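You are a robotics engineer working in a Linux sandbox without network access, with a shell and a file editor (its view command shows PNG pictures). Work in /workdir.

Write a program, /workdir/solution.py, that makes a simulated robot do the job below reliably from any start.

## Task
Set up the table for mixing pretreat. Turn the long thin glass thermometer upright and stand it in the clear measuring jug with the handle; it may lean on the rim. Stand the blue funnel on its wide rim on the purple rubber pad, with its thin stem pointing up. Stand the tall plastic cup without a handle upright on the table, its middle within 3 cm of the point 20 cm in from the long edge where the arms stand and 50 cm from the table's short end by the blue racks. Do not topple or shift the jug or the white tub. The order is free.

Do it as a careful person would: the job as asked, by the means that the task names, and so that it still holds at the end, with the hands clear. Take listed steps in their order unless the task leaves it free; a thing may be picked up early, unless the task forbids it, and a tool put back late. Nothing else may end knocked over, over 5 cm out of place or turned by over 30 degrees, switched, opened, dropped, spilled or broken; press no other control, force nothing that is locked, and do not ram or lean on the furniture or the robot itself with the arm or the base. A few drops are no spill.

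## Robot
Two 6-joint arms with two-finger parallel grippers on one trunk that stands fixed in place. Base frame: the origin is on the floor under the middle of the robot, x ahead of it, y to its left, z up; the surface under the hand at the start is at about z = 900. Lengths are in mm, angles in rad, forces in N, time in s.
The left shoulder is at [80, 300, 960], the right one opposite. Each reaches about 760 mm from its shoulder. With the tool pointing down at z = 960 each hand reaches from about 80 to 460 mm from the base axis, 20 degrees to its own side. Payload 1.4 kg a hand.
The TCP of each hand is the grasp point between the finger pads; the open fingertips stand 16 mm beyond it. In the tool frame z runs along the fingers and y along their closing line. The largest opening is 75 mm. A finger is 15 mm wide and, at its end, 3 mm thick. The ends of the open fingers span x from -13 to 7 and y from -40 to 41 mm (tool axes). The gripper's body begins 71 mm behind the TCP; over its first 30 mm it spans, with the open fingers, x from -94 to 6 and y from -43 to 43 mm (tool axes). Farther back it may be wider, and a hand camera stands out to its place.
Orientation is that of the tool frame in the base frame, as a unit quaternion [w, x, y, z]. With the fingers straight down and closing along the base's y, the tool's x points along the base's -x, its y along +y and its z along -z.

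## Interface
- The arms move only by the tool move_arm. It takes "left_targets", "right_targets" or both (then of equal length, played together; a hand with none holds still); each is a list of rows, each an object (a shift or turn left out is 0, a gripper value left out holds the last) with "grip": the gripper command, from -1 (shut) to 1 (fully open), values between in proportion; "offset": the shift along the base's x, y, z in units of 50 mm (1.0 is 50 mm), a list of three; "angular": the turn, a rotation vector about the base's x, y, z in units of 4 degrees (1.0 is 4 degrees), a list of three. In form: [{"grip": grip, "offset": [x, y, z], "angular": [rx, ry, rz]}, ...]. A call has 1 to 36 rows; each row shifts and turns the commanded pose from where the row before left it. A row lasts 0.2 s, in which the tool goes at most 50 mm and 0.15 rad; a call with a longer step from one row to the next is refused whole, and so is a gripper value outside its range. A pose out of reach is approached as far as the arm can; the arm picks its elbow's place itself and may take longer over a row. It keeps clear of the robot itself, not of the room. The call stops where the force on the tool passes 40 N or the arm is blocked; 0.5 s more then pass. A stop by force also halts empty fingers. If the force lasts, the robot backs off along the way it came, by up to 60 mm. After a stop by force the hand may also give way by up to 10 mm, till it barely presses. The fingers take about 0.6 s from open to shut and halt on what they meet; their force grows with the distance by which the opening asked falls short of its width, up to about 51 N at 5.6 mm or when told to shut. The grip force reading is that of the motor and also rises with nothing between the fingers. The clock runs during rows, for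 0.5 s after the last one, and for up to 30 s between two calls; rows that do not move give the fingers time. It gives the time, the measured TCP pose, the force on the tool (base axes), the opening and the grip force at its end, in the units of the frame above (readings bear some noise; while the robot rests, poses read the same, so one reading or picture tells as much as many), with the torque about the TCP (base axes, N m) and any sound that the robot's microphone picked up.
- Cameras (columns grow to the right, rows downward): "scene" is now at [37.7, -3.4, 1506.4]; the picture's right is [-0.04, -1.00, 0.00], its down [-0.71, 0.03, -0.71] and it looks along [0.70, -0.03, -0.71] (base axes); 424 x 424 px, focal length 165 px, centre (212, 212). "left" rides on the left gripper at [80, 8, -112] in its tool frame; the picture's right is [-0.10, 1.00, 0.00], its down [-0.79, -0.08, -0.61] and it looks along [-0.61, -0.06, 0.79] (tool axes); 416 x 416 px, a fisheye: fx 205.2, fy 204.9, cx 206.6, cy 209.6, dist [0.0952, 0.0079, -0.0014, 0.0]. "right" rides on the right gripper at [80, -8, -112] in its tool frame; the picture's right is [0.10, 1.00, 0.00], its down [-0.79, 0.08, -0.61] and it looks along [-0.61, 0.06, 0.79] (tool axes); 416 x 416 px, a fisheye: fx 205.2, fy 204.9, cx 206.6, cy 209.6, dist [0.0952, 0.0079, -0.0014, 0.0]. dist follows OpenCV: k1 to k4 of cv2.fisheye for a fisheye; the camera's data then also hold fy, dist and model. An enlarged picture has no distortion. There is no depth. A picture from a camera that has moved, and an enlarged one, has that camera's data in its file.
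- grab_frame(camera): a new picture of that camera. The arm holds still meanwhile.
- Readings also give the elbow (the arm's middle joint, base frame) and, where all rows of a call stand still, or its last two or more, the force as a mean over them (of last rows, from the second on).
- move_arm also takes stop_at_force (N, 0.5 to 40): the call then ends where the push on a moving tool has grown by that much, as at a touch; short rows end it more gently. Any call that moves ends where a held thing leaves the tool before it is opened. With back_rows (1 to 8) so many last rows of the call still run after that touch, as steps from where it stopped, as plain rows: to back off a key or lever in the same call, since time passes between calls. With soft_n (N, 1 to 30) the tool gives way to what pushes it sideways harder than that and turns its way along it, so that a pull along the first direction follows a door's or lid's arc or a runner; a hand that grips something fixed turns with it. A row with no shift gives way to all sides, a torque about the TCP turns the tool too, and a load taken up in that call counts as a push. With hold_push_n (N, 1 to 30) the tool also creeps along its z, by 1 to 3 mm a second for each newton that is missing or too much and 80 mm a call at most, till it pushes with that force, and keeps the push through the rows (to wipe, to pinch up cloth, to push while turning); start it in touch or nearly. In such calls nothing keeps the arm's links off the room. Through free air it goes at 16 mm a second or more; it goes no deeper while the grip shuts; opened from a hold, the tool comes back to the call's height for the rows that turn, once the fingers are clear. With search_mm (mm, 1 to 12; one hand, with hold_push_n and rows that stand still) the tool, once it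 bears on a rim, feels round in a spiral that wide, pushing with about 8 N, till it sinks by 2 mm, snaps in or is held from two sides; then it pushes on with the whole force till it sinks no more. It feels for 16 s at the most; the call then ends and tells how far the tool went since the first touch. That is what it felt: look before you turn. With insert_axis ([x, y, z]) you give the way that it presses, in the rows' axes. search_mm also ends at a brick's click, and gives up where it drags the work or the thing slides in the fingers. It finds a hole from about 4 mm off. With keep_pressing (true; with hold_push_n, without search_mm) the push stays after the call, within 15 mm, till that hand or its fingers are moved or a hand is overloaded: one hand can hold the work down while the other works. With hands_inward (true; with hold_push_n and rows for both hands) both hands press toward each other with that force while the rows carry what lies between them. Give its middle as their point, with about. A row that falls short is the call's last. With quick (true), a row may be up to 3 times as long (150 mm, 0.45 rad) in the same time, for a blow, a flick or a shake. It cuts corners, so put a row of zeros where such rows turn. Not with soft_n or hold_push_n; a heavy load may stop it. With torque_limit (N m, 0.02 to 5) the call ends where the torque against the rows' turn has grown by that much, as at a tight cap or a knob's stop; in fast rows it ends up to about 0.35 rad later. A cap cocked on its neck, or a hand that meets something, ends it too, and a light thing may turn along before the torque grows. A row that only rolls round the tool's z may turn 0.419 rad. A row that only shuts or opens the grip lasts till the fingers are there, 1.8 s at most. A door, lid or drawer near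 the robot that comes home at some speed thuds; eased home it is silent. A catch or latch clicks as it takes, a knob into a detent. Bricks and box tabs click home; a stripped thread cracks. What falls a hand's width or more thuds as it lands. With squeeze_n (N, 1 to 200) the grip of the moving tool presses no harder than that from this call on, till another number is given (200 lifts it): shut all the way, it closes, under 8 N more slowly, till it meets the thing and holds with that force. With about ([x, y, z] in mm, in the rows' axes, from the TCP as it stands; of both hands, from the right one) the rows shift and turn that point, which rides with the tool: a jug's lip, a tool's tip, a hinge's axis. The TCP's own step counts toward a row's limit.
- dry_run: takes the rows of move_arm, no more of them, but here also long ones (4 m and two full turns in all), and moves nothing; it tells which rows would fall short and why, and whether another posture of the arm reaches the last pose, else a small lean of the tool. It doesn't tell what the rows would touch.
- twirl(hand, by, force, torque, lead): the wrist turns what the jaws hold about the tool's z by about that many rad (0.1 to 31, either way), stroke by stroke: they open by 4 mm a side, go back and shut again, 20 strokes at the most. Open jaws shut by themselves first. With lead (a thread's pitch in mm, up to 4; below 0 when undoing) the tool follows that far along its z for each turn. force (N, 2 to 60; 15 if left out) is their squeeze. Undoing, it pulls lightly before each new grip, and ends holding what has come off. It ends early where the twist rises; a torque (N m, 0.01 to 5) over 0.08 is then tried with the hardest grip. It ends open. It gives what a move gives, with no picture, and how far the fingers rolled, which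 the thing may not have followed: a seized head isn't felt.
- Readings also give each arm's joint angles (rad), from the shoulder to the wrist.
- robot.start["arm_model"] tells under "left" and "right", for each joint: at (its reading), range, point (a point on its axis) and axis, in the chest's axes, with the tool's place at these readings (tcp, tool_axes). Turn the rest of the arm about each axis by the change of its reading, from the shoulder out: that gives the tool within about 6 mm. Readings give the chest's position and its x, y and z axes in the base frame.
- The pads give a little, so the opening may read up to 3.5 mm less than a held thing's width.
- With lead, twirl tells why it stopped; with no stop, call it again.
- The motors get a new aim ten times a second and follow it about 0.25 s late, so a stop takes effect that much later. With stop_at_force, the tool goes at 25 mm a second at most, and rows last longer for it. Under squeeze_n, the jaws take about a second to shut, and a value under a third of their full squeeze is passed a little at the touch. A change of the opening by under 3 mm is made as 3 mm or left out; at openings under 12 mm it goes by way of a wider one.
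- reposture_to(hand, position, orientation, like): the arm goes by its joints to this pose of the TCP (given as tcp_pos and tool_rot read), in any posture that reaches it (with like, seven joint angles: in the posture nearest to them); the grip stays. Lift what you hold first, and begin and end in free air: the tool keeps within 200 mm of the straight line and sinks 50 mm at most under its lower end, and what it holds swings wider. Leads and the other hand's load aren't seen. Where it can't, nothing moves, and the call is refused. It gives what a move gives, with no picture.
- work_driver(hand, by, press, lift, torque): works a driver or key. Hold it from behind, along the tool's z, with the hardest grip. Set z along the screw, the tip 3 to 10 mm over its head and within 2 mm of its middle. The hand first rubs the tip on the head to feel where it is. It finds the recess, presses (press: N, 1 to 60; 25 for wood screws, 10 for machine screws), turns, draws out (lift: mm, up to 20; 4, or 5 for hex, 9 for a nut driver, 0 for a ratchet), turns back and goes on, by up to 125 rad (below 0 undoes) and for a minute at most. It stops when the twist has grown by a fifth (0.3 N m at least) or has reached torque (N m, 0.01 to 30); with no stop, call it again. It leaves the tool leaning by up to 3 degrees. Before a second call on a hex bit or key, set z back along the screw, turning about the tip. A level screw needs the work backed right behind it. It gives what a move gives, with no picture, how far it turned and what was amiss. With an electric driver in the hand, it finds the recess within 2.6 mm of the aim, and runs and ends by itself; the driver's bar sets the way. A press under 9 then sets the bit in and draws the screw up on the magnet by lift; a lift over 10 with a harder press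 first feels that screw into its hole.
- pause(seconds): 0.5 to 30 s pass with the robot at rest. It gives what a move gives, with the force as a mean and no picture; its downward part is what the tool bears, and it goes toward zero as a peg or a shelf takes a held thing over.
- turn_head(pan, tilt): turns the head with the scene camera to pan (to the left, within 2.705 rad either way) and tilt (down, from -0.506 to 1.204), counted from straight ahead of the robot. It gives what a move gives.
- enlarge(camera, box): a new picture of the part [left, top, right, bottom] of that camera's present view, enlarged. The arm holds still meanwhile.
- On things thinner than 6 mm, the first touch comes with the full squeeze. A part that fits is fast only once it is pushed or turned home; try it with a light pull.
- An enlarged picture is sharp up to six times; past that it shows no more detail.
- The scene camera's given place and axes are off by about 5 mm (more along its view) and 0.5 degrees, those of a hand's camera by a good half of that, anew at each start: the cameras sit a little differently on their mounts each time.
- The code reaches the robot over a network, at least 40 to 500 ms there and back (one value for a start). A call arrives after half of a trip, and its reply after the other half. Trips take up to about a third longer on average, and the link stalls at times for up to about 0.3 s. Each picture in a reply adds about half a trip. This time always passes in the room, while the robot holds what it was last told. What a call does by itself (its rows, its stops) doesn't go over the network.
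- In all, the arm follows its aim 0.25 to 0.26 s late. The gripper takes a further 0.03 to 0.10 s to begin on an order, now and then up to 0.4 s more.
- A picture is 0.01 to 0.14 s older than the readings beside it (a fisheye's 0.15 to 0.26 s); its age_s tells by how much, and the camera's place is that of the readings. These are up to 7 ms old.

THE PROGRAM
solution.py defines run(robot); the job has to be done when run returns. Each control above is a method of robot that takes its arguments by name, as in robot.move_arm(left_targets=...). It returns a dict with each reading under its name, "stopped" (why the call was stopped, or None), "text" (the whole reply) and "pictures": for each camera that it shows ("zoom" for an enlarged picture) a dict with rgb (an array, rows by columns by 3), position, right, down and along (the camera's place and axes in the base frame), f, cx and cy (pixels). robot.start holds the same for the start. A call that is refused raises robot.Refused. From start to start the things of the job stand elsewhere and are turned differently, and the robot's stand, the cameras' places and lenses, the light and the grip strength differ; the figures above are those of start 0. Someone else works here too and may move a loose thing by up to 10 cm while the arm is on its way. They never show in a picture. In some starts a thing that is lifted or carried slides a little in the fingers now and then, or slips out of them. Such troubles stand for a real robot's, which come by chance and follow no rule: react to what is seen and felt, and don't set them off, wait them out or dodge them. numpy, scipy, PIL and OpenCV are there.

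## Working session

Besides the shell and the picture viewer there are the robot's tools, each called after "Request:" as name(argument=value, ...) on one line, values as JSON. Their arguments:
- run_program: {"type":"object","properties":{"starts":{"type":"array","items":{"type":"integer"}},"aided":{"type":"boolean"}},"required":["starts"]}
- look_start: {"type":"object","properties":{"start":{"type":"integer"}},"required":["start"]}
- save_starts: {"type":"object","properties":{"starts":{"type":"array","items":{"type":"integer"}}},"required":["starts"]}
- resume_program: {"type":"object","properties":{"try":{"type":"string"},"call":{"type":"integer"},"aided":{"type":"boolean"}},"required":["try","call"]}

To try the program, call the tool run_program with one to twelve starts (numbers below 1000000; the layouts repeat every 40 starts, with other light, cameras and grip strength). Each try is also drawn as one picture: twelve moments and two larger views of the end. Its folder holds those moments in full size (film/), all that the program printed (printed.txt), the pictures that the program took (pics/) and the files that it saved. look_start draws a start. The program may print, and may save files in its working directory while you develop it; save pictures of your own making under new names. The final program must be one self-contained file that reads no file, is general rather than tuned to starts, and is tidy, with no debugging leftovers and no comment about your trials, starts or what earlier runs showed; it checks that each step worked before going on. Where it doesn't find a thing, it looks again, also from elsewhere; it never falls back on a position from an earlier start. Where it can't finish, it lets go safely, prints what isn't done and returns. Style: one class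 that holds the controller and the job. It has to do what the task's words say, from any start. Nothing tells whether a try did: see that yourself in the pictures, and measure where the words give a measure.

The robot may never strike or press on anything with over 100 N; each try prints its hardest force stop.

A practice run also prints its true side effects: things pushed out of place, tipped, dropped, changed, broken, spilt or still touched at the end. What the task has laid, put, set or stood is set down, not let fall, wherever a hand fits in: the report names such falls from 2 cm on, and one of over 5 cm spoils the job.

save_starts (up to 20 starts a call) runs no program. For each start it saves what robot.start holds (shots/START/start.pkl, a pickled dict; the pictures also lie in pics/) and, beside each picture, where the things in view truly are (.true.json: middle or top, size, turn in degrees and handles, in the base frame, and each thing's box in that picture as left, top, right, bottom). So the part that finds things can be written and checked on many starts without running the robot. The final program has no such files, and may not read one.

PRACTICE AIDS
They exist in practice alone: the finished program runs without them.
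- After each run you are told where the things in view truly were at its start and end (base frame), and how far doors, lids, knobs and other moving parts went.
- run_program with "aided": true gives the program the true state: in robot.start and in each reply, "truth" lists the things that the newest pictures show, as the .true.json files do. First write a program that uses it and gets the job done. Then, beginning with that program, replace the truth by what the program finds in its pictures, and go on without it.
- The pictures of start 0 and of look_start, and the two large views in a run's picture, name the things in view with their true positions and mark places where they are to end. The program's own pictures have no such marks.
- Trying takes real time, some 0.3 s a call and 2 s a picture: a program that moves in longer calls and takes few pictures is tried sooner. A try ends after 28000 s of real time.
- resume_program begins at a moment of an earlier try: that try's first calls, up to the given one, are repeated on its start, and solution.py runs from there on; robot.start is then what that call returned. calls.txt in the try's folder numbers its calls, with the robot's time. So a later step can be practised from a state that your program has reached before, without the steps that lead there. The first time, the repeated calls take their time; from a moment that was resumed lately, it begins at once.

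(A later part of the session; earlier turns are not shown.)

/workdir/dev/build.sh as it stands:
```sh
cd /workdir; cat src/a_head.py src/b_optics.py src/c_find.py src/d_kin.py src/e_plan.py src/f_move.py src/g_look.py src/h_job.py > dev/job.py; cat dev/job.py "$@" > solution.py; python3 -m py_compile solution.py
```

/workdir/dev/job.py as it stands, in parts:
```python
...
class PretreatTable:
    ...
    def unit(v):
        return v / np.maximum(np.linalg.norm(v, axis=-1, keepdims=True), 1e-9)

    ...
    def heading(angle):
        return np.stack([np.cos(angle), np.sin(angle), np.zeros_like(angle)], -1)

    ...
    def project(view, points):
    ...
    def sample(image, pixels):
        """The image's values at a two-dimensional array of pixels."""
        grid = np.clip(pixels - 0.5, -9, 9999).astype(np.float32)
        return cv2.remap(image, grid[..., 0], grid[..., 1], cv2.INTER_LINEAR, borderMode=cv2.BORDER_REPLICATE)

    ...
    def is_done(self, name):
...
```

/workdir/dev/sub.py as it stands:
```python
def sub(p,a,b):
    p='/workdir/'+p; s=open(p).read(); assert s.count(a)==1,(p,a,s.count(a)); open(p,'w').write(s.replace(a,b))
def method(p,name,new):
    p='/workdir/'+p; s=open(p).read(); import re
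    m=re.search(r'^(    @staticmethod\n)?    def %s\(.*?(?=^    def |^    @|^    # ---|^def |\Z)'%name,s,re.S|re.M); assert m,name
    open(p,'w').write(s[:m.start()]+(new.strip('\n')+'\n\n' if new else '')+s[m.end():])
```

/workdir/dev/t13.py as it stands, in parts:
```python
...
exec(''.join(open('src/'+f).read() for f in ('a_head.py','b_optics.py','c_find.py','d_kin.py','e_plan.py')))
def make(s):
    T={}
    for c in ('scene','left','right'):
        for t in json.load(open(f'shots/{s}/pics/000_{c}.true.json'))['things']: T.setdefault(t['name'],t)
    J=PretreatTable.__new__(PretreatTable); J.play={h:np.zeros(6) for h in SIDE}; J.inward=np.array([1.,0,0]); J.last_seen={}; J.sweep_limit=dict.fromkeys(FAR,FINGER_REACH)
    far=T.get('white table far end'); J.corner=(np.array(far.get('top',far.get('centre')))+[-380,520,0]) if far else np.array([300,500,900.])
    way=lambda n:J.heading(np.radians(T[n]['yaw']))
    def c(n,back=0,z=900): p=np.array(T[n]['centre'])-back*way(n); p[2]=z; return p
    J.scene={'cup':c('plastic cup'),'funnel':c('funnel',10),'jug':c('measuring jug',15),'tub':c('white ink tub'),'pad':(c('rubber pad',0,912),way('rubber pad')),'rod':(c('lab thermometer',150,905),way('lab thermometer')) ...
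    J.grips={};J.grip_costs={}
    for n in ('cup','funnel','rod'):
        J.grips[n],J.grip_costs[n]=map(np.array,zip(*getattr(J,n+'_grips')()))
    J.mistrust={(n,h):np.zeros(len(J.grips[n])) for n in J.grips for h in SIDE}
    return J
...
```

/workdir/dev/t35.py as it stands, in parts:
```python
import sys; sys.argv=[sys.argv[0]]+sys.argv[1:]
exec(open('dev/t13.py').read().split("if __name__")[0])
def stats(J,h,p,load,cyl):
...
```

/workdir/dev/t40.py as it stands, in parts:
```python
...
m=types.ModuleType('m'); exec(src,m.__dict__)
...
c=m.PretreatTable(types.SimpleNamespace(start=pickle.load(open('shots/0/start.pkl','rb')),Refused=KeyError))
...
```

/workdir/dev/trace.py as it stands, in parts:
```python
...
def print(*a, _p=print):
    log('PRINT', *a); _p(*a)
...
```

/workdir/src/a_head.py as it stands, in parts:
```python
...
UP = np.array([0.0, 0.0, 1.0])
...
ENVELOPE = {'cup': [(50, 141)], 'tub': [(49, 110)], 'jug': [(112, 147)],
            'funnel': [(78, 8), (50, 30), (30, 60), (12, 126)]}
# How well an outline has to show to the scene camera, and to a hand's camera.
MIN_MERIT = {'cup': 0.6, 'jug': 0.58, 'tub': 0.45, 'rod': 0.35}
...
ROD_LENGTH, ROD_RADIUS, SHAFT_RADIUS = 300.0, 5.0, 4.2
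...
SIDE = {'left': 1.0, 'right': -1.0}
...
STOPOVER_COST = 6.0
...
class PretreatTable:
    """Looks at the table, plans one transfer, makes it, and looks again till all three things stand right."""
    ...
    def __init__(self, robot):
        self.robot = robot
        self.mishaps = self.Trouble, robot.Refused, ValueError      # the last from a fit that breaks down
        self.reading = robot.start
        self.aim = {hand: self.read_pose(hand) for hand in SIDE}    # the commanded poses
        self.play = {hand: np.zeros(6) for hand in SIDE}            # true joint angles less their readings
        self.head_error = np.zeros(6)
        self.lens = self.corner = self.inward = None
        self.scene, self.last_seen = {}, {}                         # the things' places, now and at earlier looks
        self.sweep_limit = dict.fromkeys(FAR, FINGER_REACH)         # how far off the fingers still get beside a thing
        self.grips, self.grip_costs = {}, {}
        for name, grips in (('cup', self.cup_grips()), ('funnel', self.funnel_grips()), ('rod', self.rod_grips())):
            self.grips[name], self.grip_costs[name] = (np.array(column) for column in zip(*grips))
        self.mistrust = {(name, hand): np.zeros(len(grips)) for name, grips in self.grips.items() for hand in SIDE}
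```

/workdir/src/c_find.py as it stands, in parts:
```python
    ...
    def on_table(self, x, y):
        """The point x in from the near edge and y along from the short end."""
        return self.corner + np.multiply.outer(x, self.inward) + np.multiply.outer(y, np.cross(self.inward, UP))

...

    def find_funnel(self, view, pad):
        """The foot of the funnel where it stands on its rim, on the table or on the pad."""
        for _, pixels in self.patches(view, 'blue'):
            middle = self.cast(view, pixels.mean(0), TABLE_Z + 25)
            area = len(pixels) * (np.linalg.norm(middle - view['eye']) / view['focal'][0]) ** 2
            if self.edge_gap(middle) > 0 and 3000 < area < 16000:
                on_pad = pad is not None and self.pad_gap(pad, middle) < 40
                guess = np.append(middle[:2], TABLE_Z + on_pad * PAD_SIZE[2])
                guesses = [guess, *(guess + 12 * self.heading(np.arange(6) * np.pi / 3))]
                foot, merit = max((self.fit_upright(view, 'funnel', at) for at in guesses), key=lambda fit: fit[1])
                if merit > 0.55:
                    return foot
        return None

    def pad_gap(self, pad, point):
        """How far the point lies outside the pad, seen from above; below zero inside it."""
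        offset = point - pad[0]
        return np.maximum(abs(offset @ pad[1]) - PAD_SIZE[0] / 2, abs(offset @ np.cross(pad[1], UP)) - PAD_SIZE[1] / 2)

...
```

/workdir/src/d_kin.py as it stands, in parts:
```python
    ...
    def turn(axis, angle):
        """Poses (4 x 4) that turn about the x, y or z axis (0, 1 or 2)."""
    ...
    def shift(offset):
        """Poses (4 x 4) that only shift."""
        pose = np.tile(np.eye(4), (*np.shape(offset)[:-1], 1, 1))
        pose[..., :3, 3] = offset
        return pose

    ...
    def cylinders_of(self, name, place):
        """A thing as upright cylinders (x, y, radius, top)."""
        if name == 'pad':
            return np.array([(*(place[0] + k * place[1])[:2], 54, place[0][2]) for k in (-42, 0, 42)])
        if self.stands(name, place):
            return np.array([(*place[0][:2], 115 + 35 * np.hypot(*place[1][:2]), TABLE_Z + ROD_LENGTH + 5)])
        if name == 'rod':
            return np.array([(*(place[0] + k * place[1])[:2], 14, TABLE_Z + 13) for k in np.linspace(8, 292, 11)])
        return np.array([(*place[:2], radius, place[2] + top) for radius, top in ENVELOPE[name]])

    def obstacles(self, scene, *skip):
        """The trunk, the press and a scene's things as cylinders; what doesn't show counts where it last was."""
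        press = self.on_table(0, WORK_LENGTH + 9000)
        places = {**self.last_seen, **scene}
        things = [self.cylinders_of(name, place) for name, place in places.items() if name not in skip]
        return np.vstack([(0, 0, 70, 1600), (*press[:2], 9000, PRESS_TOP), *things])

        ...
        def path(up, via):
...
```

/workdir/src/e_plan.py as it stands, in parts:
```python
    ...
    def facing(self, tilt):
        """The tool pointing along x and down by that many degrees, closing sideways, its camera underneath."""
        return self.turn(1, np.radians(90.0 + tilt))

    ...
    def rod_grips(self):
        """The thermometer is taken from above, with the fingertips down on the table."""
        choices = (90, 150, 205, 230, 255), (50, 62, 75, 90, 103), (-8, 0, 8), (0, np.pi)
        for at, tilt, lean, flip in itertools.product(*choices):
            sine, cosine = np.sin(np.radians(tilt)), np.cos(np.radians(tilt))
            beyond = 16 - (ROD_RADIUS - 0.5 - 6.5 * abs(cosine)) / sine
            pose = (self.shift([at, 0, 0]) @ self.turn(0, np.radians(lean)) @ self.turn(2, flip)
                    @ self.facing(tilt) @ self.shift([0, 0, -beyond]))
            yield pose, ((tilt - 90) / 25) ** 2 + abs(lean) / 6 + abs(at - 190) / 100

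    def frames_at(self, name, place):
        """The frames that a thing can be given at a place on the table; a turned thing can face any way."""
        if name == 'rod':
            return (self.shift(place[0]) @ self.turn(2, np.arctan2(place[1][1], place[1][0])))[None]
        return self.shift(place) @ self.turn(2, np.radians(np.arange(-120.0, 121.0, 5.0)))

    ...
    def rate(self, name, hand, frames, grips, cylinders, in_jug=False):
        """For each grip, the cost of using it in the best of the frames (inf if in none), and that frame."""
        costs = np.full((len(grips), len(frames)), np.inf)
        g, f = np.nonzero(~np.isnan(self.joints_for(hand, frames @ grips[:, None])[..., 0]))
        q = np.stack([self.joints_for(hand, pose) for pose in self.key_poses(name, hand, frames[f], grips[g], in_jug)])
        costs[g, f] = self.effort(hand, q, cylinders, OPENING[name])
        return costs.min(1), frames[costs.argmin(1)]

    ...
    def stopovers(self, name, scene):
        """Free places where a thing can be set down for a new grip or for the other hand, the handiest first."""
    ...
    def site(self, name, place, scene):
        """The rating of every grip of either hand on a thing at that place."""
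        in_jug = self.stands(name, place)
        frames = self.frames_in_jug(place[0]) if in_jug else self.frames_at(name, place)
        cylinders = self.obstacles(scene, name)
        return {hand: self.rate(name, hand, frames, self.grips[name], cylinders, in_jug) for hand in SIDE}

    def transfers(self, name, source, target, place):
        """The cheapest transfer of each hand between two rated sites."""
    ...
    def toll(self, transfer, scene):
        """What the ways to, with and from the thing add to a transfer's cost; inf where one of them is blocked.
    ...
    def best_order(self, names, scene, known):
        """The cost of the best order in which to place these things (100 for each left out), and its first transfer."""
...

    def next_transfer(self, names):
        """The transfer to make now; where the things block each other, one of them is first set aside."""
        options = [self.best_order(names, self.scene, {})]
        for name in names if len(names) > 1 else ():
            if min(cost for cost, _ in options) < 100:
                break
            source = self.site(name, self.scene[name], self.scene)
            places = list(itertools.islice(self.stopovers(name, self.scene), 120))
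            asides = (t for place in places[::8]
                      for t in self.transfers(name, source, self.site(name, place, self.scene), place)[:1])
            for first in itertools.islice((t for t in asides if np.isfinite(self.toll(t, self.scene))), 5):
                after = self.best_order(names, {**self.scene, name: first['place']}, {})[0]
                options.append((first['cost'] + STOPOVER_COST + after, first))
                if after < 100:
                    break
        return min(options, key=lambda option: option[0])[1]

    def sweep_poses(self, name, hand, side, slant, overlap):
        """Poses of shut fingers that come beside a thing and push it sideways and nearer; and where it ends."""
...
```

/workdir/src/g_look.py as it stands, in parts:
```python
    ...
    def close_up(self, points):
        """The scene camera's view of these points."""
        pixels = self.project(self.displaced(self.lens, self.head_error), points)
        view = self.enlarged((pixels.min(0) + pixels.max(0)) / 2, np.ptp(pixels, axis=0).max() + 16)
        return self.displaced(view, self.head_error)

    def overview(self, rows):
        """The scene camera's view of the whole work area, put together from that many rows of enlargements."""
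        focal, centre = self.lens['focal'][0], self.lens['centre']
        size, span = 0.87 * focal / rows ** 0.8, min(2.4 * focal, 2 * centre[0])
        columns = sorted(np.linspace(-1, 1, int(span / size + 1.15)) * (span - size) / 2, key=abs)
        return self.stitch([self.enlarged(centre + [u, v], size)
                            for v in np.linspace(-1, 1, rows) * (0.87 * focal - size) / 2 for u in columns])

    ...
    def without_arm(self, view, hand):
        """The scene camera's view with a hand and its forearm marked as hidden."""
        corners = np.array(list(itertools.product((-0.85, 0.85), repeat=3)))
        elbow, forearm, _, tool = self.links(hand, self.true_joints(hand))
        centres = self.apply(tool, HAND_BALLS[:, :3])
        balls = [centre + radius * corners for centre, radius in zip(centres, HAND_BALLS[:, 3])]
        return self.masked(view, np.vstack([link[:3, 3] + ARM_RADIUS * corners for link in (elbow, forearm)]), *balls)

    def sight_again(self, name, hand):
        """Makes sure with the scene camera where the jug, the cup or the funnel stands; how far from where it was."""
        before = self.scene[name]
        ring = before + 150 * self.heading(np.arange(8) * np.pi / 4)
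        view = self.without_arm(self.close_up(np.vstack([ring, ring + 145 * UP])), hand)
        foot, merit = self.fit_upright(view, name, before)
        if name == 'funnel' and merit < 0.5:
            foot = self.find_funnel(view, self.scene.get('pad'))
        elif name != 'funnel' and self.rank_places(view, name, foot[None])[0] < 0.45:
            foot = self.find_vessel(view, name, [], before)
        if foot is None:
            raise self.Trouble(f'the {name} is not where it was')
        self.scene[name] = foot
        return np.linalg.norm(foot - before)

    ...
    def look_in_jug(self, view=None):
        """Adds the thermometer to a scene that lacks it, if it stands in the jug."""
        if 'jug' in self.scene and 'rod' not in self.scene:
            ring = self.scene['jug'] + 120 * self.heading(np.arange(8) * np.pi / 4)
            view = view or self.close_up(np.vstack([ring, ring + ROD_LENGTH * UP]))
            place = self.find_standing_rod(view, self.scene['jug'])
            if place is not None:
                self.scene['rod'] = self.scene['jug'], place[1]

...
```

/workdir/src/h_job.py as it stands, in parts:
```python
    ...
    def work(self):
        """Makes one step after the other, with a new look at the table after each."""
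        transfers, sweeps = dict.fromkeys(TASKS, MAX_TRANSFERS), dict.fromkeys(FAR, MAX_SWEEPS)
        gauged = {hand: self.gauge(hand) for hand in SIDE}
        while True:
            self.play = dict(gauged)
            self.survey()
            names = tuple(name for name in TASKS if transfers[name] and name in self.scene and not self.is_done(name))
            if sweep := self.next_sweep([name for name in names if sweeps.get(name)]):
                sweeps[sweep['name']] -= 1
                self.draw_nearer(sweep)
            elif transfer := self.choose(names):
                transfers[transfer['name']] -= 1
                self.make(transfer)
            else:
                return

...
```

```bash
cd /workdir && cat > dev/t42.py <<'EOF'
exec(open('dev/t41.py').read().split("def score")[0])
from scipy.optimize import minimize
for d in D: d[1]['light']=np.log(d[1]['rgb'].mean(-1))
def score(v,f,A,x):
    R,sl,w,t,z0,z1,g=x
    ways=c.heading(A); z=np.linspace(z0,z1,14)[:,None]; mid=f+(R+sl*(z-80)/100)*ways[:,None]+z*m.UP
    across=c.unit(np.cross(mid-v['eye'],m.UP)); sine=np.abs((across*ways[:,None]).sum(-1,keepdims=True)); half=np.hypot(t*sine,w*np.sqrt(1-sine**2))
    S=lambda o:c.sample(v['light'],c.project(v,mid+o*across))
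    return np.minimum(*[np.clip(S(s*(half+g))-S(s*(half-g)),-0.03,0.05).mean(1) for s in (1,-1)])
A=np.radians(np.arange(0,360,2.))
def ev(x):
    E=[];M=[];T=[]
    for run,v,f,y in D:
        s=score(v,f,A,x); e=(np.degrees(A-y)+180)%360-180; E.append(e[s.argmax()]); M.append(s[abs(e)<10].max()-s[abs(e)>20].max()); T.append(s[abs(e)<10].max())
    return np.array(E),np.array(M),np.array(T)
r=minimize(lambda x:-np.minimum(ev(x)[1],0.02).mean(),[96,0,11,5,45,110,2.3],method='Nelder-Mead',options={'maxfev':350,'initial_simplex':np.array([96,0,11,5,45,110,2.3])+np.vstack([np.zeros(7),np.diag([2,5,1.5,1.5,-10,10,0.7])])})
print(r.x); E,M,T=ev(r.x); print('wrong',(np.abs(E)>12).sum(),'margin',np.percentile(M,[0,5,25,50]).round(3)*100,'true',np.percentile(T,[0,5,25,50]).round(3)*100, 'false',np.percentile(T-M,[50,75,95,100]).round(3)*100)
for d,e,mm,t in zip(D,E,M,T):
    if mm<0.01: print(d[0],'yaw %.0f e %.0f margin %.3f true %.3f'%(np.degrees(d[3]),e,mm,t))
print(np.abs(E[np.abs(E)<12]).max())
EOF
python3 dev/t42.py
```

```text
[ 96.38   3.36  11.94   6.84  37.89 119.49   1.39]
wrong 0 margin [1.  1.4 2.4 3.2] true [1.5 2.4 4.  4.6] false [1.  1.3 2.5 3. ]
8.0
```

```bash
cd /workdir && python3 - <<'EOF'
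import sys; sys.path.insert(0,'dev')
from sub import *
sub('src/a_head.py',"# How well an outline has to show","""JUG_PARTS = [(0, 62), (-42, 32), (88, 28)]      # body, spout and handle as (distance toward the handle, radius)
# How well an outline has to show""")
sub('src/a_head.py',"        self.scene, self.last_seen","        self.handle = None                                          # the way that the jug's handle points\n        self.scene, self.last_seen")
sub('src/d_kin.py',"""        return np.array([(*place[:2], radius, place[2] + top) for radius, top in ENVELOPE[name]])""",
"""        if name == 'jug' and self.handle is not None:
            return np.array([(*(place + k * self.handle)[:2], radius, place[2] + 147) for k, radius in JUG_PARTS])
        return np.array([(*place[:2], radius, place[2] + top) for radius, top in ENVELOPE[name]])""")
sub('src/c_find.py','''    def find_funnel(self''','''    def find_handle(self, view, jug):
        """The way that the jug's handle points, by the dark strip that it makes; None if that isn't plain."""
        ways = self.heading(np.radians(np.arange(0.0, 360.0, 2.0)))
        strips = jug + 96.5 * ways[:, None] + np.outer(np.linspace(38, 120, 14), UP)
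        across = self.unit(np.cross(strips - view['eye'], UP))
        side_on = (across * ways[:, None]).sum(-1, keepdims=True) ** 2
        half = np.sqrt(7 ** 2 * side_on + 12 ** 2 * (1 - side_on))
        light = np.log(view['rgb'].mean(-1))
        outside, inside = (np.array([self.sample(light, self.project(view, strips + side * (half + step) * across))
                                     for side in (1, -1)]) for step in (1.4, -1.4))
        merits = np.clip(outside - inside, -0.03, 0.05).mean(-1).min(0)
        way = ways[merits.argmax()]
        return way if merits.max() > merits[ways @ way < 0.94].max() + 0.007 else None

    def find_funnel(self''')
method('src/e_plan.py','next_transfer','''    def next_transfer(self, names):
        """The transfer to make now; where the things block each other, one is first set aside, even a placed one."""
        options = [self.best_order(names, self.scene, {})]
        for name in (*names, *(name for name in ('cup', 'funnel') if self.is_done(name))):
            if min(cost for cost, _ in options) < 100:
                break
            source = self.site(name, self.scene[name], self.scene)
            places = list(itertools.islice(self.stopovers(name, self.scene), 120))
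            asides = (t for place in places[::8]
                      for t in self.transfers(name, source, self.site(name, place, self.scene), place)[:1])
            unplaced = names if name in names else (*names, name)
            for first in itertools.islice((t for t in asides if np.isfinite(self.toll(t, self.scene))), 5):
                after = self.best_order(unplaced, {**self.scene, name: first['place']}, {})[0]
                options.append((first['cost'] + STOPOVER_COST + after, first))
                if after < 100:
                    break
        return min(options, key=lambda option: option[0])[1]
''')
sub('dev/t13.py',"J.last_seen={};","J.last_seen={}; J.handle=None;")
sub('dev/t13.py',"    J.grips={};","    J.true_handle=way('measuring jug')\n    J.grips={};")
sub('dev/t13.py',"def make(s):","PretreatTable.is_done=lambda s,n:(np.linalg.norm(s.scene[n]-s.on_table(200,500))<21 if n=='cup' else s.pad_gap(s.scene['pad'],s.scene[n])<-24)\ndef make(s):")
EOF
cat > dev/t43.py <<'EOF'
exec(open('dev/t35.py').read().split("for s in map")[0])
import re
def more(self,A=(90,150,205,230,255),T=(50,62,75,90,103),L=(-8,0,8)):
    for at, tilt, lean, flip in itertools.product(A,T,L,(0,np.pi)):
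        sine, cosine = np.sin(np.radians(tilt)), np.cos(np.radians(tilt))
        beyond = 16 - (ROD_RADIUS - 0.5 - 6.5 * abs(cosine)) / sine
        yield (self.shift([at, 0, 0]) @ self.turn(0, np.radians(lean)) @ self.turn(2, flip) @ self.facing(tilt) @ self.shift([0, 0, -beyond]))
for l in (open('/tmp/a38.txt').read()+open('/tmp/b38.txt').read()).split('\n'):
    if 'STUCK' not in l: continue
    s,_,x,y,yaw=map(float,re.findall(r'-?\d+',l)[:5]); J=make(int(s)); J.scene['cup']=J.on_table(200,500); J.scene['funnel']=J.scene['pad'][0]; J.handle=J.true_handle
    way=J.heading(np.radians(yaw)); rod=(np.array([x,y,905])-150*way,way); J.scene['rod']=rod; F=J.frames_at('rod',rod)
    def n(**k):
        G=np.array(list(more(J,**k)))
        return '%3d/%-3d'%tuple(sum(np.isfinite(J.rate('rod',h,F,G,J.obstacles(J.scene,'rod',*skip))[0]).sum() for h in SIDE) for skip in ((),('cup',)))
    A=(45,90,150,205,230,255)
    print(l[:46].ljust(46),'now',n(),'45',n(A=A),'45+t40',n(A=A,T=(40,50,62,75,90,103)),'45+l16',n(A=A,L=(-16,-8,0,8,16)),'45+120',n(A=A+(120,180)),'all',n(A=A,T=(40,50,62,75,90,103),L=(-16,-8,0,8,16)))
EOF
python3 dev/t43.py; cat > dev/t44.py <<'EOF'
exec(open('dev/t41.py').read().split("def score")[0])
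R=[c.find_handle(v,f) for run,v,f,y in D]; print(sum(r is None for r in R), max(np.degrees(np.arccos(min(1,r@c.heading(d[3])))) for r,d in zip(R,D) if r is not None))
EOF
python3 dev/t44.py
```

```text
1 x400 [ 597. -213.] yaw 145 jug 98 cup 95 STU now   6/19  45   6/19  45+t40  15/35  45+l16  11/28  45+120   6/20  all  25/55 
26 x400 [553.  -4.] yaw 40 jug 236 cup 104 STU now   6/11  45  14/20  45+t40  26/36  45+l16  39/49  45+120  17/29  all  64/82 
1 x400 [ 483. -263.] yaw -152 jug 81 cup 95 ST now  30/30  45  30/30  45+t40  40/40  45+l16  52/52  45+120  34/34  all  69/69 
23 x300 [ 565. -256.] yaw -178 jug 233 cup 59  now   0/44  45   0/47  45+t40   0/65  45+l16   1/78  45+120   0/62  all   2/108
10 x450 [ 527. -219.] yaw 54 jug 93 cup 59 STU now  22/22  45  22/22  45+t40  28/28  45+l16  38/38  45+120  32/32  all  48/48 
4 x300 [ 426. -219.] yaw -135 jug 64 cup 117 S now   1/1   45   2/2   45+t40   2/2   45+l16   6/6   45+120   2/2   all   6/6  
27 x300 [ 560. -178.] yaw 130 jug 165 cup 71 S now  22/47  45  23/48  45+t40  29/71  45+l16  55/90  45+120  33/61  all  66/125
34 x300 [ 495. -194.] yaw 6 jug 119 cup 143 ST now  28/28  45  40/40  45+t40  53/53  45+l16  63/63  45+120  51/51  all  86/86 
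32 x350 [ 566. -413.] yaw 46 jug 79 cup 238 ST now   0/0   45   1/1   45+t40   4/4   45+l16   2/2   45+120   1/1   all   5/5  
8 x300 [ 579. -125.] yaw 104 jug 151 cup 47 ST now   0/2   45   0/2   45+t40   0/9   45+l16   0/18  45+120   0/2   all   1/31 
28 x350 [ 618. -250.] yaw 29 jug 78 cup 208 ST now   0/0   45   4/4   45+t40   7/7   45+l16   9/9   45+120   4/4   all  16/16 
5 x350 [ 405. -399.] yaw 33 jug 88 cup 69 STUC now   8/11  45  25/28  45+t40  31/34  45+l16  43/50  45+120  27/30  all  54/61 
15 x300 [ 749. -188.] yaw 168 jug 179 cup 116  now   0/3   45   0/3   45+t40   0/11  45+l16   0/4   45+120   0/3   all   0/16 
2 x300 [ 506. -321.] yaw -149 jug 117 cup 108  now  35/43  45  37/49  45+t40  43/59  45+l16  53/78  45+120  50/68  all  65/96 
20 x350 [ 549. -316.] yaw 109 jug 75 cup 56 ST now   2/39  45   2/39  45+t40   2/47  45+l16   9/61  45+120   3/48  all   9/74 
37 x400 [ 675. -237.] yaw 36 jug 66 cup 75 STU now   0/0   45   0/0   45+t40   0/0   45+l16   0/0   45+120   0/0   all   0/1  
10 x450 [528. -36.] yaw 99 jug 176 cup 118 STU now  30/30  45  32/32  45+t40  48/48  45+l16  77/77  45+120  43/43  all 102/102
26 x400 [ 496. -145.] yaw -114 jug 79 cup 76 S now  12/22  45  12/27  45+t40  12/33  45+l16  28/51  45+120  16/38  all  30/62 
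15 x300 [ 672. -269.] yaw -39 jug 77 cup 93 ST now   0/2   45   0/6   45+t40   0/12  45+l16   0/10  45+120   0/6   all   0/19 
6 x450 [ 627. -468.] yaw 162 jug 58 cup 405 ST now   0/0   45   0/0   45+t40   0/0   45+l16   0/0   45+120   0/0   all   0/0  
30 x400 [603. -86.] yaw -137 jug 99 cup 64 STU now   0/0   45   0/0   45+t40   0/2   45+l16   1/4   45+120   0/0   all   1/8  
28 x350 [ 693. -394.] yaw 74 jug 59 cup 272 ST now   0/0   45   0/0   45+t40   0/0   45+l16   0/0   45+120   0/0   all   0/0  
27 x300 [428. -15.] yaw 55 jug 120 cup 50 STUC now   9/78  45  21/94  45+t40  25/114 45+l16  42/179 45+120  25/129 all  49/215
17 x350 [ 763. -226.] yaw -61 jug 105 cup 152  now   0/0   45   0/0   45+t40   0/0   45+l16   0/0   45+120   0/0   all   0/0  
21 x300 [ 483. -349.] yaw 27 jug 100 cup 258 S now   4/4   45  15/15  45+t40  21/21  45+l16  25/25  45+120  16/16  all  36/36 
23 x300 [ 549. -363.] yaw 16 jug 107 cup 170 S now  24/24  45  28/28  45+t40  37/37  45+l16  47/47  45+120  39/39  all  63/63 
39 x300 [ 521. -173.] yaw -24 jug 105 cup 149  now   3/3   45  15/15  45+t40  28/28  45+l16  27/27  45+120  15/15  all  49/49 
10 x450 [ 469. -288.] yaw -172 jug 80 cup 220  now  33/33  45  33/33  45+t40  44/44  45+l16  55/55  45+120  37/37  all  73/73 
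33 x350 [ 704. -167.] yaw -38 jug 164 cup 83 S now   0/0   45   0/0   45+t40   0/2   45+l16   0/3   45+120   0/0   all   1/8  
12 x300 [ 637. -308.] yaw -113 jug 182 cup 259 now   0/0   45   0/0   45+t40   1/1   45+l16  13/13  45+120   0/0   all  17/17 
12 x300 [ 538. -138.] yaw 47 jug 84 cup 121 ST now  14/17  45  14/17  45+t40  22/26  45+l16  22/30  45+120  22/25  all  34/45 
3 20.00000000000001
```

```bash
cd /workdir && python3 - <<'EOF'
import sys; sys.path.insert(0,'dev')
from sub import *
sub('src/a_head.py',"        self.handle = None                                          # the way that the jug's handle points\n","        self.handle = None                                          # the ways that the jug's handle may point\n")
sub('src/a_head.py',"JUG_PARTS = [(0, 62), (-42, 32), (88, 28)]      # body, spout and handle as (distance toward the handle, radius)","JUG_PARTS = [(0, 62), (-42, 32), (87, 26)]      # body, spout and handle as (distance toward the handle, radius)")
sub('src/d_kin.py',"""            return np.array([(*(place + k * self.handle)[:2], radius, place[2] + 147) for k, radius in JUG_PARTS])
""","""            return np.array([(*(place + k * way)[:2], radius, place[2] + 147)
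                             for k, radius in JUG_PARTS for way in self.handle])
""")
method('src/c_find.py','find_handle','''    def find_handle(self, view, jug):
        """The ways that the jug's handle may point, by the dark strip that it makes."""
        ways = self.heading(np.radians(np.arange(0.0, 360.0, 2.0)))
        strips = jug + np.linspace(95, 98, 14)[:, None] * ways[:, None] + np.outer(np.linspace(38, 120, 14), UP)
        across = self.unit(np.cross(strips - view['eye'], UP))
        side_on = (across * ways[:, None]).sum(-1, keepdims=True) ** 2
        half = np.sqrt(7 ** 2 * side_on + 12 ** 2 * (1 - side_on))
        light = np.log(view['rgb'].mean(-1))
        outside, inside = (np.array([self.sample(light, self.project(view, strips + side * (half + step) * across))
                                     for side in (1, -1)]) for step in (1.4, -1.4))
        merits = np.clip(outside - inside, -0.03, 0.05).mean(-1).min(0)
        return ways[2::5][merits.reshape(-1, 5).max(1) > merits.max() - 0.012]
''')
sub('dev/t13.py',"J.true_handle=way('measuring jug')","J.true_handle=J.heading(np.radians(T['measuring jug']['yaw']+np.array([-5,5])))")
EOF
cat > dev/t44.py <<'EOF'
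exec(open('dev/t41.py').read().split("def score")[0])
R=[c.find_handle(v,f) for run,v,f,y in D]; print(np.bincount([len(r) for r in R]), np.sort([np.degrees(np.arccos(min(1,(r@c.heading(d[3])).max()))) for r,d in zip(R,D)])[-12:].round())
EOF
python3 dev/t44.py
```

```text
[ 0 61 12  3  0  1] [ 4.  5.  5.  5.  5.  5.  6.  6.  6.  8. 12. 12.]
```

```bash
cd /workdir && python3 - <<'EOF'
import sys; sys.path.insert(0,'dev')
from sub import *
sub('src/e_plan.py',"choices = (90, 150, 205, 230, 255), (50, 62, 75, 90, 103)","choices = (45, 90, 150, 205, 230, 255), (40, 50, 62, 75, 90, 103)")
sub('src/e_plan.py',"abs(at - 190) / 100","((at - 190) / 75) ** 2")
sub('src/e_plan.py',"""        options = [self.best_order(names, self.scene, {})]
""","""        options = [self.best_order(names, self.scene, {})]
        if options[0][0] >= 100 and self.handle is None and 'jug' in self.scene:
            self.handle = self.find_handle(self.view_round(self.scene['jug'], 150, 145), self.scene['jug'])
            return self.next_transfer(names)
""")
sub('src/e_plan.py','''        """The transfer to make now; where the things block each other, one is first set aside, even a placed one."""
''','''        """The transfer to make now, or None.

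        Where things are in the way, it makes do with less room round the jug, or sets one aside, even a placed one.
        """
''')
sub('src/g_look.py','''    def overview(self''','''    def view_round(self, foot, radius, height):
        """The scene camera's view of an upright cylinder."""
        ring = foot + radius * self.heading(np.arange(8) * np.pi / 4)
        return self.close_up(np.vstack([ring, ring + height * UP]))

    def overview(self''')
sub('src/g_look.py',"""        ring = before + 150 * self.heading(np.arange(8) * np.pi / 4)
        view = self.without_arm(self.close_up(np.vstack([ring, ring + 145 * UP])), hand)
""","""        view = self.without_arm(self.view_round(before, 150, 145), hand)
""")
sub('src/g_look.py',"""            ring = self.scene['jug'] + 120 * self.heading(np.arange(8) * np.pi / 4)
            view = view or self.close_up(np.vstack([ring, ring + ROD_LENGTH * UP]))
""","""            view = view or self.view_round(self.scene['jug'], 120, ROD_LENGTH)
""")
sub('src/h_job.py',"if transfers[name] and name in self.scene and not self.is_done(name))","if transfers[name] > 0 and name in self.scene\n                          and not self.is_done(name))")
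sub('dev/t13.py',"def make(s):","PretreatTable.view_round=lambda *a:None; PretreatTable.find_handle=lambda s,*a:s.true_handle\ndef make(s):")
EOF
export OMP_NUM_THREADS=1 OPENBLAS_NUM_THREADS=1; (timeout 570 python3 dev/t38.py 1 40  > /tmp/a.txt 2>&1 &  timeout 570 python3 dev/t38.py 2 40 > /tmp/b.txt 2>&1; wait); cat /tmp/a.txt /tmp/b.txt | wc -l;  cat /tmp/a.txt /tmp/b.txt | awk 'NF>13 || /STUCK/ || /rror/' | grep -v "[0-9] r. c[0-9]* r. c[0-9]* [0-9]*s$"
```

```text
80
18 x300 [ 439. -121.] yaw 112 jug 87 cup 103 rr c3 0s
10 x450 [ 527. -219.] yaw 54 jug 93 cup 59 rr c2 0s
32 x350 [ 402. -126.] yaw 83 jug 150 cup 144 rr c2 0s
23 x300 [ 433. -188.] yaw 90 jug 164 cup 67 rr c2 0s
37 x400 [ 675. -237.] yaw 36 jug 66 cup 75 STUCK 6s
23 x300 [ 351. -234.] yaw -39 jug 166 cup 120 rr c1 0s
20 x350 [ 420. -259.] yaw -111 jug 155 cup 83 rr c6 0s
6 x450 [ 627. -468.] yaw 162 jug 58 cup 405 STUCK 3s
38 x300 [ 525. -232.] yaw -119 jug 133 cup 111 rr c7 0s
28 x350 [ 693. -394.] yaw 74 jug 59 cup 272 STUCK 4s
17 x350 [ 763. -226.] yaw -61 jug 105 cup 152 STUCK 8s
36 x350 [ 463. -155.] yaw 102 jug 89 cup 86 rr c2 0s
24 x400 [ 507. -371.] yaw 100 jug 146 cup 253 rr c2 0s
33 x350 [ 704. -167.] yaw -38 jug 164 cup 83 cl c0 rr c14 cl c0 cl c0 cl c0 6s
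39 x300 [ 343. -150.] yaw 85 jug 145 cup 144 rr c0 0s
15 x300 [ 397. -128.] yaw 132 jug 188 cup 95 rr c0 0s
```

```bash
cd /workdir && sh dev/build.sh dev/trace.py && python3 -c "import solution"
```

```text
(no output)
```

Request:
run_program(starts=[82,86,90,99,109,114,83,85,91,98,113,117], aided=true)

```text
start 82: the program ran to its end; ended at 326 s after 155 calls; force stops 0; side effects: none; picture: runs/039_start82/film.png
truly, at the start (base frame, mm): lab thermometer middle [666.0, -251.0, 905.0], turned 178.0 degrees; measuring jug middle [452.0, -507.0, 972.0], turned -53.0 degrees; funnel middle [681.0, -100.0, 962.0], turned 97.0 degrees; rubber pad middle [541.0, 85.0, 906.0], turned 104.0 degrees; plastic cup middle [815.0, 185.0, 970.0], turned 56.0 degrees; white table far end top [680.0, -220.0, 900.0], turned 0.0 degrees; white ink tub middle [920.0, -127.0, 954.0], turned 86.0 degrees; sleeve hoop middle [427.0, -804.0, 989.0], turned -16.0 degrees; sleeve hoop middle [443.0, -810.0, 974.0], turned 0.0 degrees
truly, at the end (base frame, mm): lab thermometer middle [392.0, -497.0, 1053.0], turned -180.0 degrees; measuring jug middle [452.0, -507.0, 972.0], turned -53.0 degrees; funnel middle [535.0, 93.0, 974.0], turned 122.0 degrees; rubber pad middle [541.0, 85.0, 906.0], turned 104.0 degrees; plastic cup middle [507.0, -206.0, 970.0], turned 11.0 degrees; white table far end top [680.0, -220.0, 900.0], turned 0.0 degrees; white ink tub middle [920.0, -127.0, 954.0], turned 86.0 degrees
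Drawing the cup nearer: the left hand does not see the cup where it was
The table is set.

start 86: the program ran to its end; ended at 471 s after 275 calls; force stops 0; side effects: none; picture: runs/039_start86/film.png
truly, at the start (base frame, mm): lab thermometer middle [596.0, -27.0, 905.0], turned 74.0 degrees; measuring jug middle [588.0, -383.0, 972.0], turned 30.0 degrees; funnel middle [749.0, -37.0, 962.0], turned -91.0 degrees; rubber pad middle [523.0, 258.0, 906.0], turned -151.0 degrees; plastic cup middle [692.0, 328.0, 970.0], turned -132.0 degrees; white table far end top [830.0, -70.0, 900.0], turned 0.0 degrees; white ink tub middle [991.0, 206.0, 954.0], turned 52.0 degrees; sleeve hoop middle [577.0, -654.0, 989.0], turned -16.0 degrees; sleeve hoop middle [593.0, -660.0, 974.0], turned 0.0 degrees
truly, at the end (base frame, mm): lab thermometer middle [542.0, -417.0, 1027.0], turned -126.0 degrees; measuring jug middle [588.0, -383.0, 972.0], turned 30.0 degrees; funnel middle [524.0, 246.0, 974.0], turned -64.0 degrees; rubber pad middle [523.0, 258.0, 906.0], turned -151.0 degrees; plastic cup middle [662.0, -51.0, 970.0], turned -153.0 degrees; white ink tub middle [991.0, 206.0, 954.0], turned 52.0 degrees
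The table is set.

start 90: the program ran to its end; ended at 219 s after 117 calls; force stops 0; side effects: none; picture: runs/039_start90/film.png
truly, at the start (base frame, mm): lab thermometer middle [523.0, -5.0, 905.0], turned -102.0 degrees; measuring jug middle [549.0, -348.0, 972.0], turned 50.0 degrees; funnel middle [680.0, 41.0, 962.0], turned -13.0 degrees; rubber pad middle [542.0, 270.0, 906.0], turned 46.0 degrees; plastic cup middle [697.0, 187.0, 970.0], turned -107.0 degrees; white table far end top [830.0, -70.0, 900.0], turned 0.0 degrees; white ink tub middle [955.0, 176.0, 954.0], turned 102.0 degrees
truly, at the end (base frame, mm): lab thermometer middle [512.0, -393.0, 1023.0], turned -132.0 degrees; measuring jug middle [549.0, -348.0, 972.0], turned 50.0 degrees; funnel middle [556.0, 268.0, 974.0], turned 8.0 degrees; rubber pad middle [542.0, 270.0, 906.0], turned 46.0 degrees; plastic cup middle [658.0, -59.0, 970.0], turned -139.0 degrees; white ink tub middle [955.0, 176.0, 954.0], turned 102.0 degrees
The table is set.

start 99: the program ran to its end; ended at 362 s after 186 calls; force stops 0; side effects: none; picture: runs/039_start99/film.png
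truly, at the start (base frame, mm): lab thermometer middle [474.0, -21.0, 905.0], turned 128.0 degrees; measuring jug middle [509.0, -260.0, 972.0], turned -157.0 degrees; funnel middle [705.0, -36.0, 962.0], turned 38.0 degrees; rubber pad middle [527.0, 326.0, 906.0], turned -84.0 degrees; plastic cup middle [780.0, 225.0, 970.0], turned 175.0 degrees; white table far end top [780.0, -20.0, 900.0], turned 0.0 degrees; white ink tub middle [937.0, 76.0, 954.0], turned 176.0 degrees; sleeve hoop middle [527.0, -604.0, 989.0], turned -16.0 degrees
truly, at the end (base frame, mm): lab thermometer middle [487.0, -293.0, 1053.0], turned -129.0 degrees; measuring jug middle [509.0, -260.0, 972.0], turned -157.0 degrees; funnel middle [531.0, 332.0, 974.0], turned 68.0 degrees; rubber pad middle [527.0, 326.0, 906.0], turned -84.0 degrees; plastic cup middle [608.0, -6.0, 970.0], turned 143.0 degrees; white table far end top [780.0, -20.0, 900.0], turned 0.0 degrees; white ink tub middle [937.0, 76.0, 954.0], turned 176.0 degrees
Moving the cup: the cup is not in the hand
The table is set.

start 109: the program ran to its end; ended at 305 s after 172 calls; force stops 0; side effects: none; picture: runs/039_start109/film.png
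truly, at the start (base frame, mm): lab thermometer middle [537.0, 73.0, 905.0], turned -38.0 degrees; measuring jug middle [561.0, -325.0, 972.0], turned 147.0 degrees; funnel middle [770.0, 162.0, 962.0], turned -102.0 degrees; rubber pad middle [563.0, 322.0, 906.0], turned -37.0 degrees; plastic cup middle [772.0, 317.0, 970.0], turned 156.0 degrees; white table far end top [830.0, -70.0, 900.0], turned 0.0 degrees; white ink tub middle [966.0, 225.0, 954.0], turned 160.0 degrees
truly, at the end (base frame, mm): lab thermometer middle [522.0, -334.0, 1053.0], turned -169.0 degrees; measuring jug middle [561.0, -325.0, 972.0], turned 147.0 degrees; funnel middle [564.0, 304.0, 974.0], turned -91.0 degrees; rubber pad middle [563.0, 322.0, 906.0], turned -37.0 degrees; plastic cup middle [669.0, -55.0, 970.0], turned 138.0 degrees; white table far end top [830.0, -70.0, 900.0], turned 0.0 degrees; white ink tub middle [966.0, 225.0, 954.0], turned 160.0 degrees
The table is set.

start 114: the program ran to its end; ended at 214 s after 119 calls; force stops 0; side effects: none; picture: runs/039_start114/film.png
truly, at the start (base frame, mm): lab thermometer middle [400.0, -70.0, 905.0], turned 154.0 degrees; measuring jug middle [519.0, -311.0, 972.0], turned -174.0 degrees; funnel middle [672.0, 13.0, 962.0], turned -178.0 degrees; rubber pad middle [549.0, 186.0, 906.0], turned -40.0 degrees; plastic cup middle [625.0, 337.0, 970.0], turned -13.0 degrees; white table far end top [680.0, -70.0, 900.0], turned 0.0 degrees; white ink tub middle [880.0, -6.0, 954.0], turned -91.0 degrees; sleeve hoop middle [427.0, -654.0, 989.0], turned -16.0 degrees; sleeve hoop middle [443.0, -660.0, 974.0], turned 0.0 degrees; bar clamp middle [322.0, -854.0, 791.0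], turned 0.0 degrees
truly, at the end (base frame, mm): lab thermometer middle [482.0, -309.0, 1053.0], turned -176.0 degrees; measuring jug middle [519.0, -311.0, 972.0], turned -174.0 degrees; funnel middle [540.0, 179.0, 974.0], turned -168.0 degrees; rubber pad middle [549.0, 186.0, 906.0], turned -40.0 degrees; plastic cup middle [506.0, -49.0, 970.0], turned -55.0 degrees; white table far end top [680.0, -70.0, 900.0], turned 0.0 degrees; white ink tub middle [880.0, -6.0, 954.0], turned -91.0 degrees; sleeve hoop middle [427.0, -654.0, 989.0], turned -16.0 degrees; sleeve hoop middle [443.0, -660.0, 974.0], turned 0.0 degrees; bar clamp middle [322.0, -854.0, 791.0], turned 0.0 degrees
The table is set.

start 83: the program ran to its end; ended at 201 s after 119 calls; force stops 0; side effects: none; picture: runs/039_start83/film.png
truly, at the start (base frame, mm): lab thermometer middle [425.0, 23.0, 905.0], turned 78.0 degrees; measuring jug middle [374.0, -219.0, 972.0], turned 7.0 degrees; funnel middle [583.0, 103.0, 962.0], turned 93.0 degrees; rubber pad middle [425.0, 329.0, 906.0], turned -111.0 degrees; plastic cup middle [669.0, 311.0, 970.0], turned -103.0 degrees; white table far end top [680.0, 80.0, 900.0], turned 0.0 degrees; white ink tub middle [803.0, 178.0, 954.0], turned 50.0 degrees; sleeve hoop middle [427.0, -504.0, 989.0], turned -16.0 degrees; sleeve hoop middle [443.0, -510.0, 974.0], turned 0.0 degrees; bar clamp middle [322.0, -704.0, 791.0], turned 0.0 degrees; sleeve platen middle [473.0, -709.0, 941.0], turned 0.0 degrees; clamp jaw middle [259.0, -704.0, 774.0], slid to 0.5 (shut 0.0, open -105.0)
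truly, at the end (base frame, mm): lab thermometer middle [324.0, -185.0, 1053.0], turned 132.0 degrees; measuring jug middle [374.0, -219.0, 972.0], turned 7.0 degrees; funnel middle [420.0, 331.0, 974.0], turned 117.0 degrees; rubber pad middle [425.0, 329.0, 906.0], turned -111.0 degrees; plastic cup middle [511.0, 95.0, 970.0], turned -134.0 degrees; white table far end top [680.0, 80.0, 900.0], turned 0.0 degrees; white ink tub middle [803.0, 178.0, 954.0], turned 50.0 degrees; bar clamp middle [322.0, -704.0, 791.0], turned 0.0 degrees; sleeve hoop middle [427.0, -504.0, 989.0], turned -16.0 degrees; sleeve hoop middle [443.0, -510.0, 974.0], turned 0.0 degrees
truly, parts that move: clamp jaw slides from 0 (shut) to -105 (open) mm: 0.5 at the start, 0.5 to 0.5 on the way, 0.5 at the end
The table is set.

start 85: the program ran to its end; ended at 263 s after 148 calls; force stops 0; side effects: none; picture: runs/039_start85/film.png
truly, at the start (base frame, mm): lab thermometer middle [418.0, -108.0, 905.0], turned 126.0 degrees; measuring jug middle [482.0, -472.0, 972.0], turned -61.0 degrees; funnel middle [616.0, -36.0, 962.0], turned 59.0 degrees; rubber pad middle [471.0, 150.0, 906.0], turned -93.0 degrees; plastic cup middle [651.0, 136.0, 970.0], turned -76.0 degrees; white table far end top [730.0, -270.0, 900.0], turned 0.0 degrees; white ink tub middle [823.0, 131.0, 954.0], turned -24.0 degrees
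truly, at the end (base frame, mm): lab thermometer middle [435.0, -421.0, 1053.0], turned 143.0 degrees; measuring jug middle [482.0, -472.0, 972.0], turned -61.0 degrees; funnel middle [470.0, 162.0, 974.0], turned 69.0 degrees; rubber pad middle [471.0, 150.0, 906.0], turned -93.0 degrees; plastic cup middle [565.0, -246.0, 970.0], turned -111.0 degrees; white ink tub middle [823.0, 131.0, 954.0], turned -24.0 degrees
The table is set.

start 91: the program ran to its end; ended at 275 s after 161 calls; force stops 0; side effects: none; picture: runs/039_start91/film.png
truly, at the start (base frame, mm): lab thermometer middle [431.0, 5.0, 905.0], turned 88.0 degrees; measuring jug middle [377.0, -337.0, 972.0], turned 18.0 degrees; funnel middle [597.0, -20.0, 962.0], turned 96.0 degrees; rubber pad middle [397.0, 258.0, 906.0], turned 79.0 degrees; plastic cup middle [643.0, 285.0, 970.0], turned -94.0 degrees; white table far end top [680.0, -20.0, 900.0], turned 0.0 degrees; white ink tub middle [687.0, 140.0, 954.0], turned 62.0 degrees; sleeve hoop middle [427.0, -604.0, 989.0], turned -16.0 degrees; sleeve hoop middle [443.0, -610.0, 974.0], turned 0.0 degrees; bar clamp middle [322.0, -804.0, 791.0], turned 0.0 degrees; sleeve platen middle [473.0, -809.0, 941.0], turned 0.0 degrees; lid middle [687.0, 140.0, 1006.0], turned 62.0 degrees
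truly, at the end (base frame, mm): lab thermometer middle [325.0, -380.0, 1052.0], turned -141.0 degrees; measuring jug middle [377.0, -337.0, 972.0], turned 18.0 degrees; funnel middle [386.0, 262.0, 974.0], turned 128.0 degrees; rubber pad middle [397.0, 258.0, 906.0], turned 79.0 degrees; plastic cup middle [494.0, -11.0, 970.0], turned -124.0 degrees; white ink tub middle [687.0, 140.0, 954.0], turned 62.0 degrees; sleeve hoop middle [427.0, -604.0, 989.0], turned -16.0 degrees; bar clamp middle [322.0, -804.0, 791.0], turned 0.0 degrees; sleeve hoop middle [443.0, -610.0, 974.0], turned 0.0 degrees
Moving the rod: the right hand does not see the rod where it was
The table is set.

start 98: the program ran to its end; ended at 312 s after 175 calls; force stops 0; side effects: none; picture: runs/039_start98/film.png
truly, at the start (base frame, mm): lab thermometer middle [420.0, -6.0, 905.0], turned 32.0 degrees; measuring jug middle [437.0, -333.0, 972.0], turned 174.0 degrees; funnel middle [667.0, -29.0, 962.0], turned 85.0 degrees; rubber pad middle [436.0, 292.0, 906.0], turned 65.0 degrees; plastic cup middle [628.0, 327.0, 970.0], turned 3.0 degrees; white ink tub middle [729.0, 126.0, 954.0], turned 112.0 degrees; sleeve hoop middle [427.0, -604.0, 989.0], turned -16.0 degrees; sleeve hoop middle [443.0, -610.0, 974.0], turned 0.0 degrees; bar clamp middle [322.0, -804.0, 791.0], turned 0.0 degrees; sleeve platen middle [473.0, -809.0, 941.0], turned 0.0 degrees
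truly, at the end (base frame, mm): lab thermometer middle [400.0, -334.0, 1053.0], turned 177.0 degrees; measuring jug middle [437.0, -333.0, 972.0], turned 174.0 degrees; funnel middle [430.0, 298.0, 974.0], turned 116.0 degrees; rubber pad middle [436.0, 292.0, 906.0], turned 65.0 degrees; plastic cup middle [499.0, -4.0, 970.0], turned -31.0 degrees; white table far end top [680.0, -20.0, 900.0], turned 0.0 degrees; white ink tub middle [729.0, 126.0, 954.0], turned 112.0 degrees; sleeve hoop middle [427.0, -604.0, 989.0], turned -16.0 degrees; bar clamp middle [322.0, -804.0, 791.0], turned 0.0 degrees; sleeve hoop middle [443.0, -610.0, 974.0], turned 0.0 degrees
Moving the rod: the right hand does not see the rod where it was
The table is set.

start 113: the program ran to its end; ended at 327 s after 161 calls; force stops 0; side effects: none; picture: runs/039_start113/film.png
truly, at the start (base frame, mm): lab thermometer middle [446.0, -18.0, 905.0], turned -116.0 degrees; measuring jug middle [617.0, -300.0, 972.0], turned 121.0 degrees; funnel middle [663.0, 77.0, 962.0], turned -82.0 degrees; rubber pad middle [571.0, 267.0, 906.0], turned 87.0 degrees; plastic cup middle [772.0, 386.0, 970.0], turned -39.0 degrees; white table far end top [730.0, -20.0, 900.0], turned 0.0 degrees; white ink tub middle [994.0, 124.0, 954.0], turned 84.0 degrees; sleeve hoop middle [477.0, -604.0, 989.0], turned -16.0 degrees; sleeve hoop middle [493.0, -610.0, 974.0], turned 0.0 degrees
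truly, at the end (base frame, mm): lab thermometer middle [573.0, -314.0, 1053.0], turned -170.0 degrees; measuring jug middle [616.0, -301.0, 972.0], turned 121.0 degrees; funnel middle [571.0, 252.0, 974.0], turned -73.0 degrees; rubber pad middle [571.0, 267.0, 906.0], turned 87.0 degrees; plastic cup middle [552.0, -4.0, 970.0], turned -42.0 degrees; white table far end top [730.0, -20.0, 900.0], turned 0.0 degrees; white ink tub middle [994.0, 124.0, 954.0], turned 84.0 degrees; bar clamp middle [372.0, -804.0, 791.0], turned 0.0 degrees; sleeve hoop middle [477.0, -604.0, 989.0], turned -16.0 degrees
truly, parts that move: second cuff lock turns from 0 (shut) to 100 (open) degrees: -1 at the start, -1 to -1 on the way, -1 at the end
The table is set.

start 117: the program ran to its end; ended at 562 s after 253 calls; force stops 0; side effects: none; picture: runs/039_start117/film.png
truly, at the start (base frame, mm): lab thermometer middle [516.0, 0.0, 905.0], turned -148.0 degrees; measuring jug middle [574.0, -373.0, 972.0], turned 119.0 degrees; funnel middle [765.0, 2.0, 962.0], turned -178.0 degrees; rubber pad middle [505.0, 199.0, 906.0], turned 43.0 degrees; plastic cup middle [786.0, 141.0, 970.0], turned -7.0 degrees; white table far end top [780.0, -220.0, 900.0], turned 0.0 degrees; white ink tub middle [952.0, -15.0, 954.0], turned 54.0 degrees
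truly, at the end (base frame, mm): lab thermometer middle [529.0, -387.0, 1053.0], turned -175.0 degrees; measuring jug middle [574.0, -373.0, 972.0], turned 119.0 degrees; funnel middle [494.0, 186.0, 974.0], turned -147.0 degrees; rubber pad middle [505.0, 199.0, 906.0], turned 43.0 degrees; plastic cup middle [597.0, -203.0, 970.0], turned -88.0 degrees; white table far end top [780.0, -220.0, 900.0], turned 0.0 degrees; white ink tub middle [952.0, -15.0, 954.0], turned 54.0 degrees
The table is set.
```

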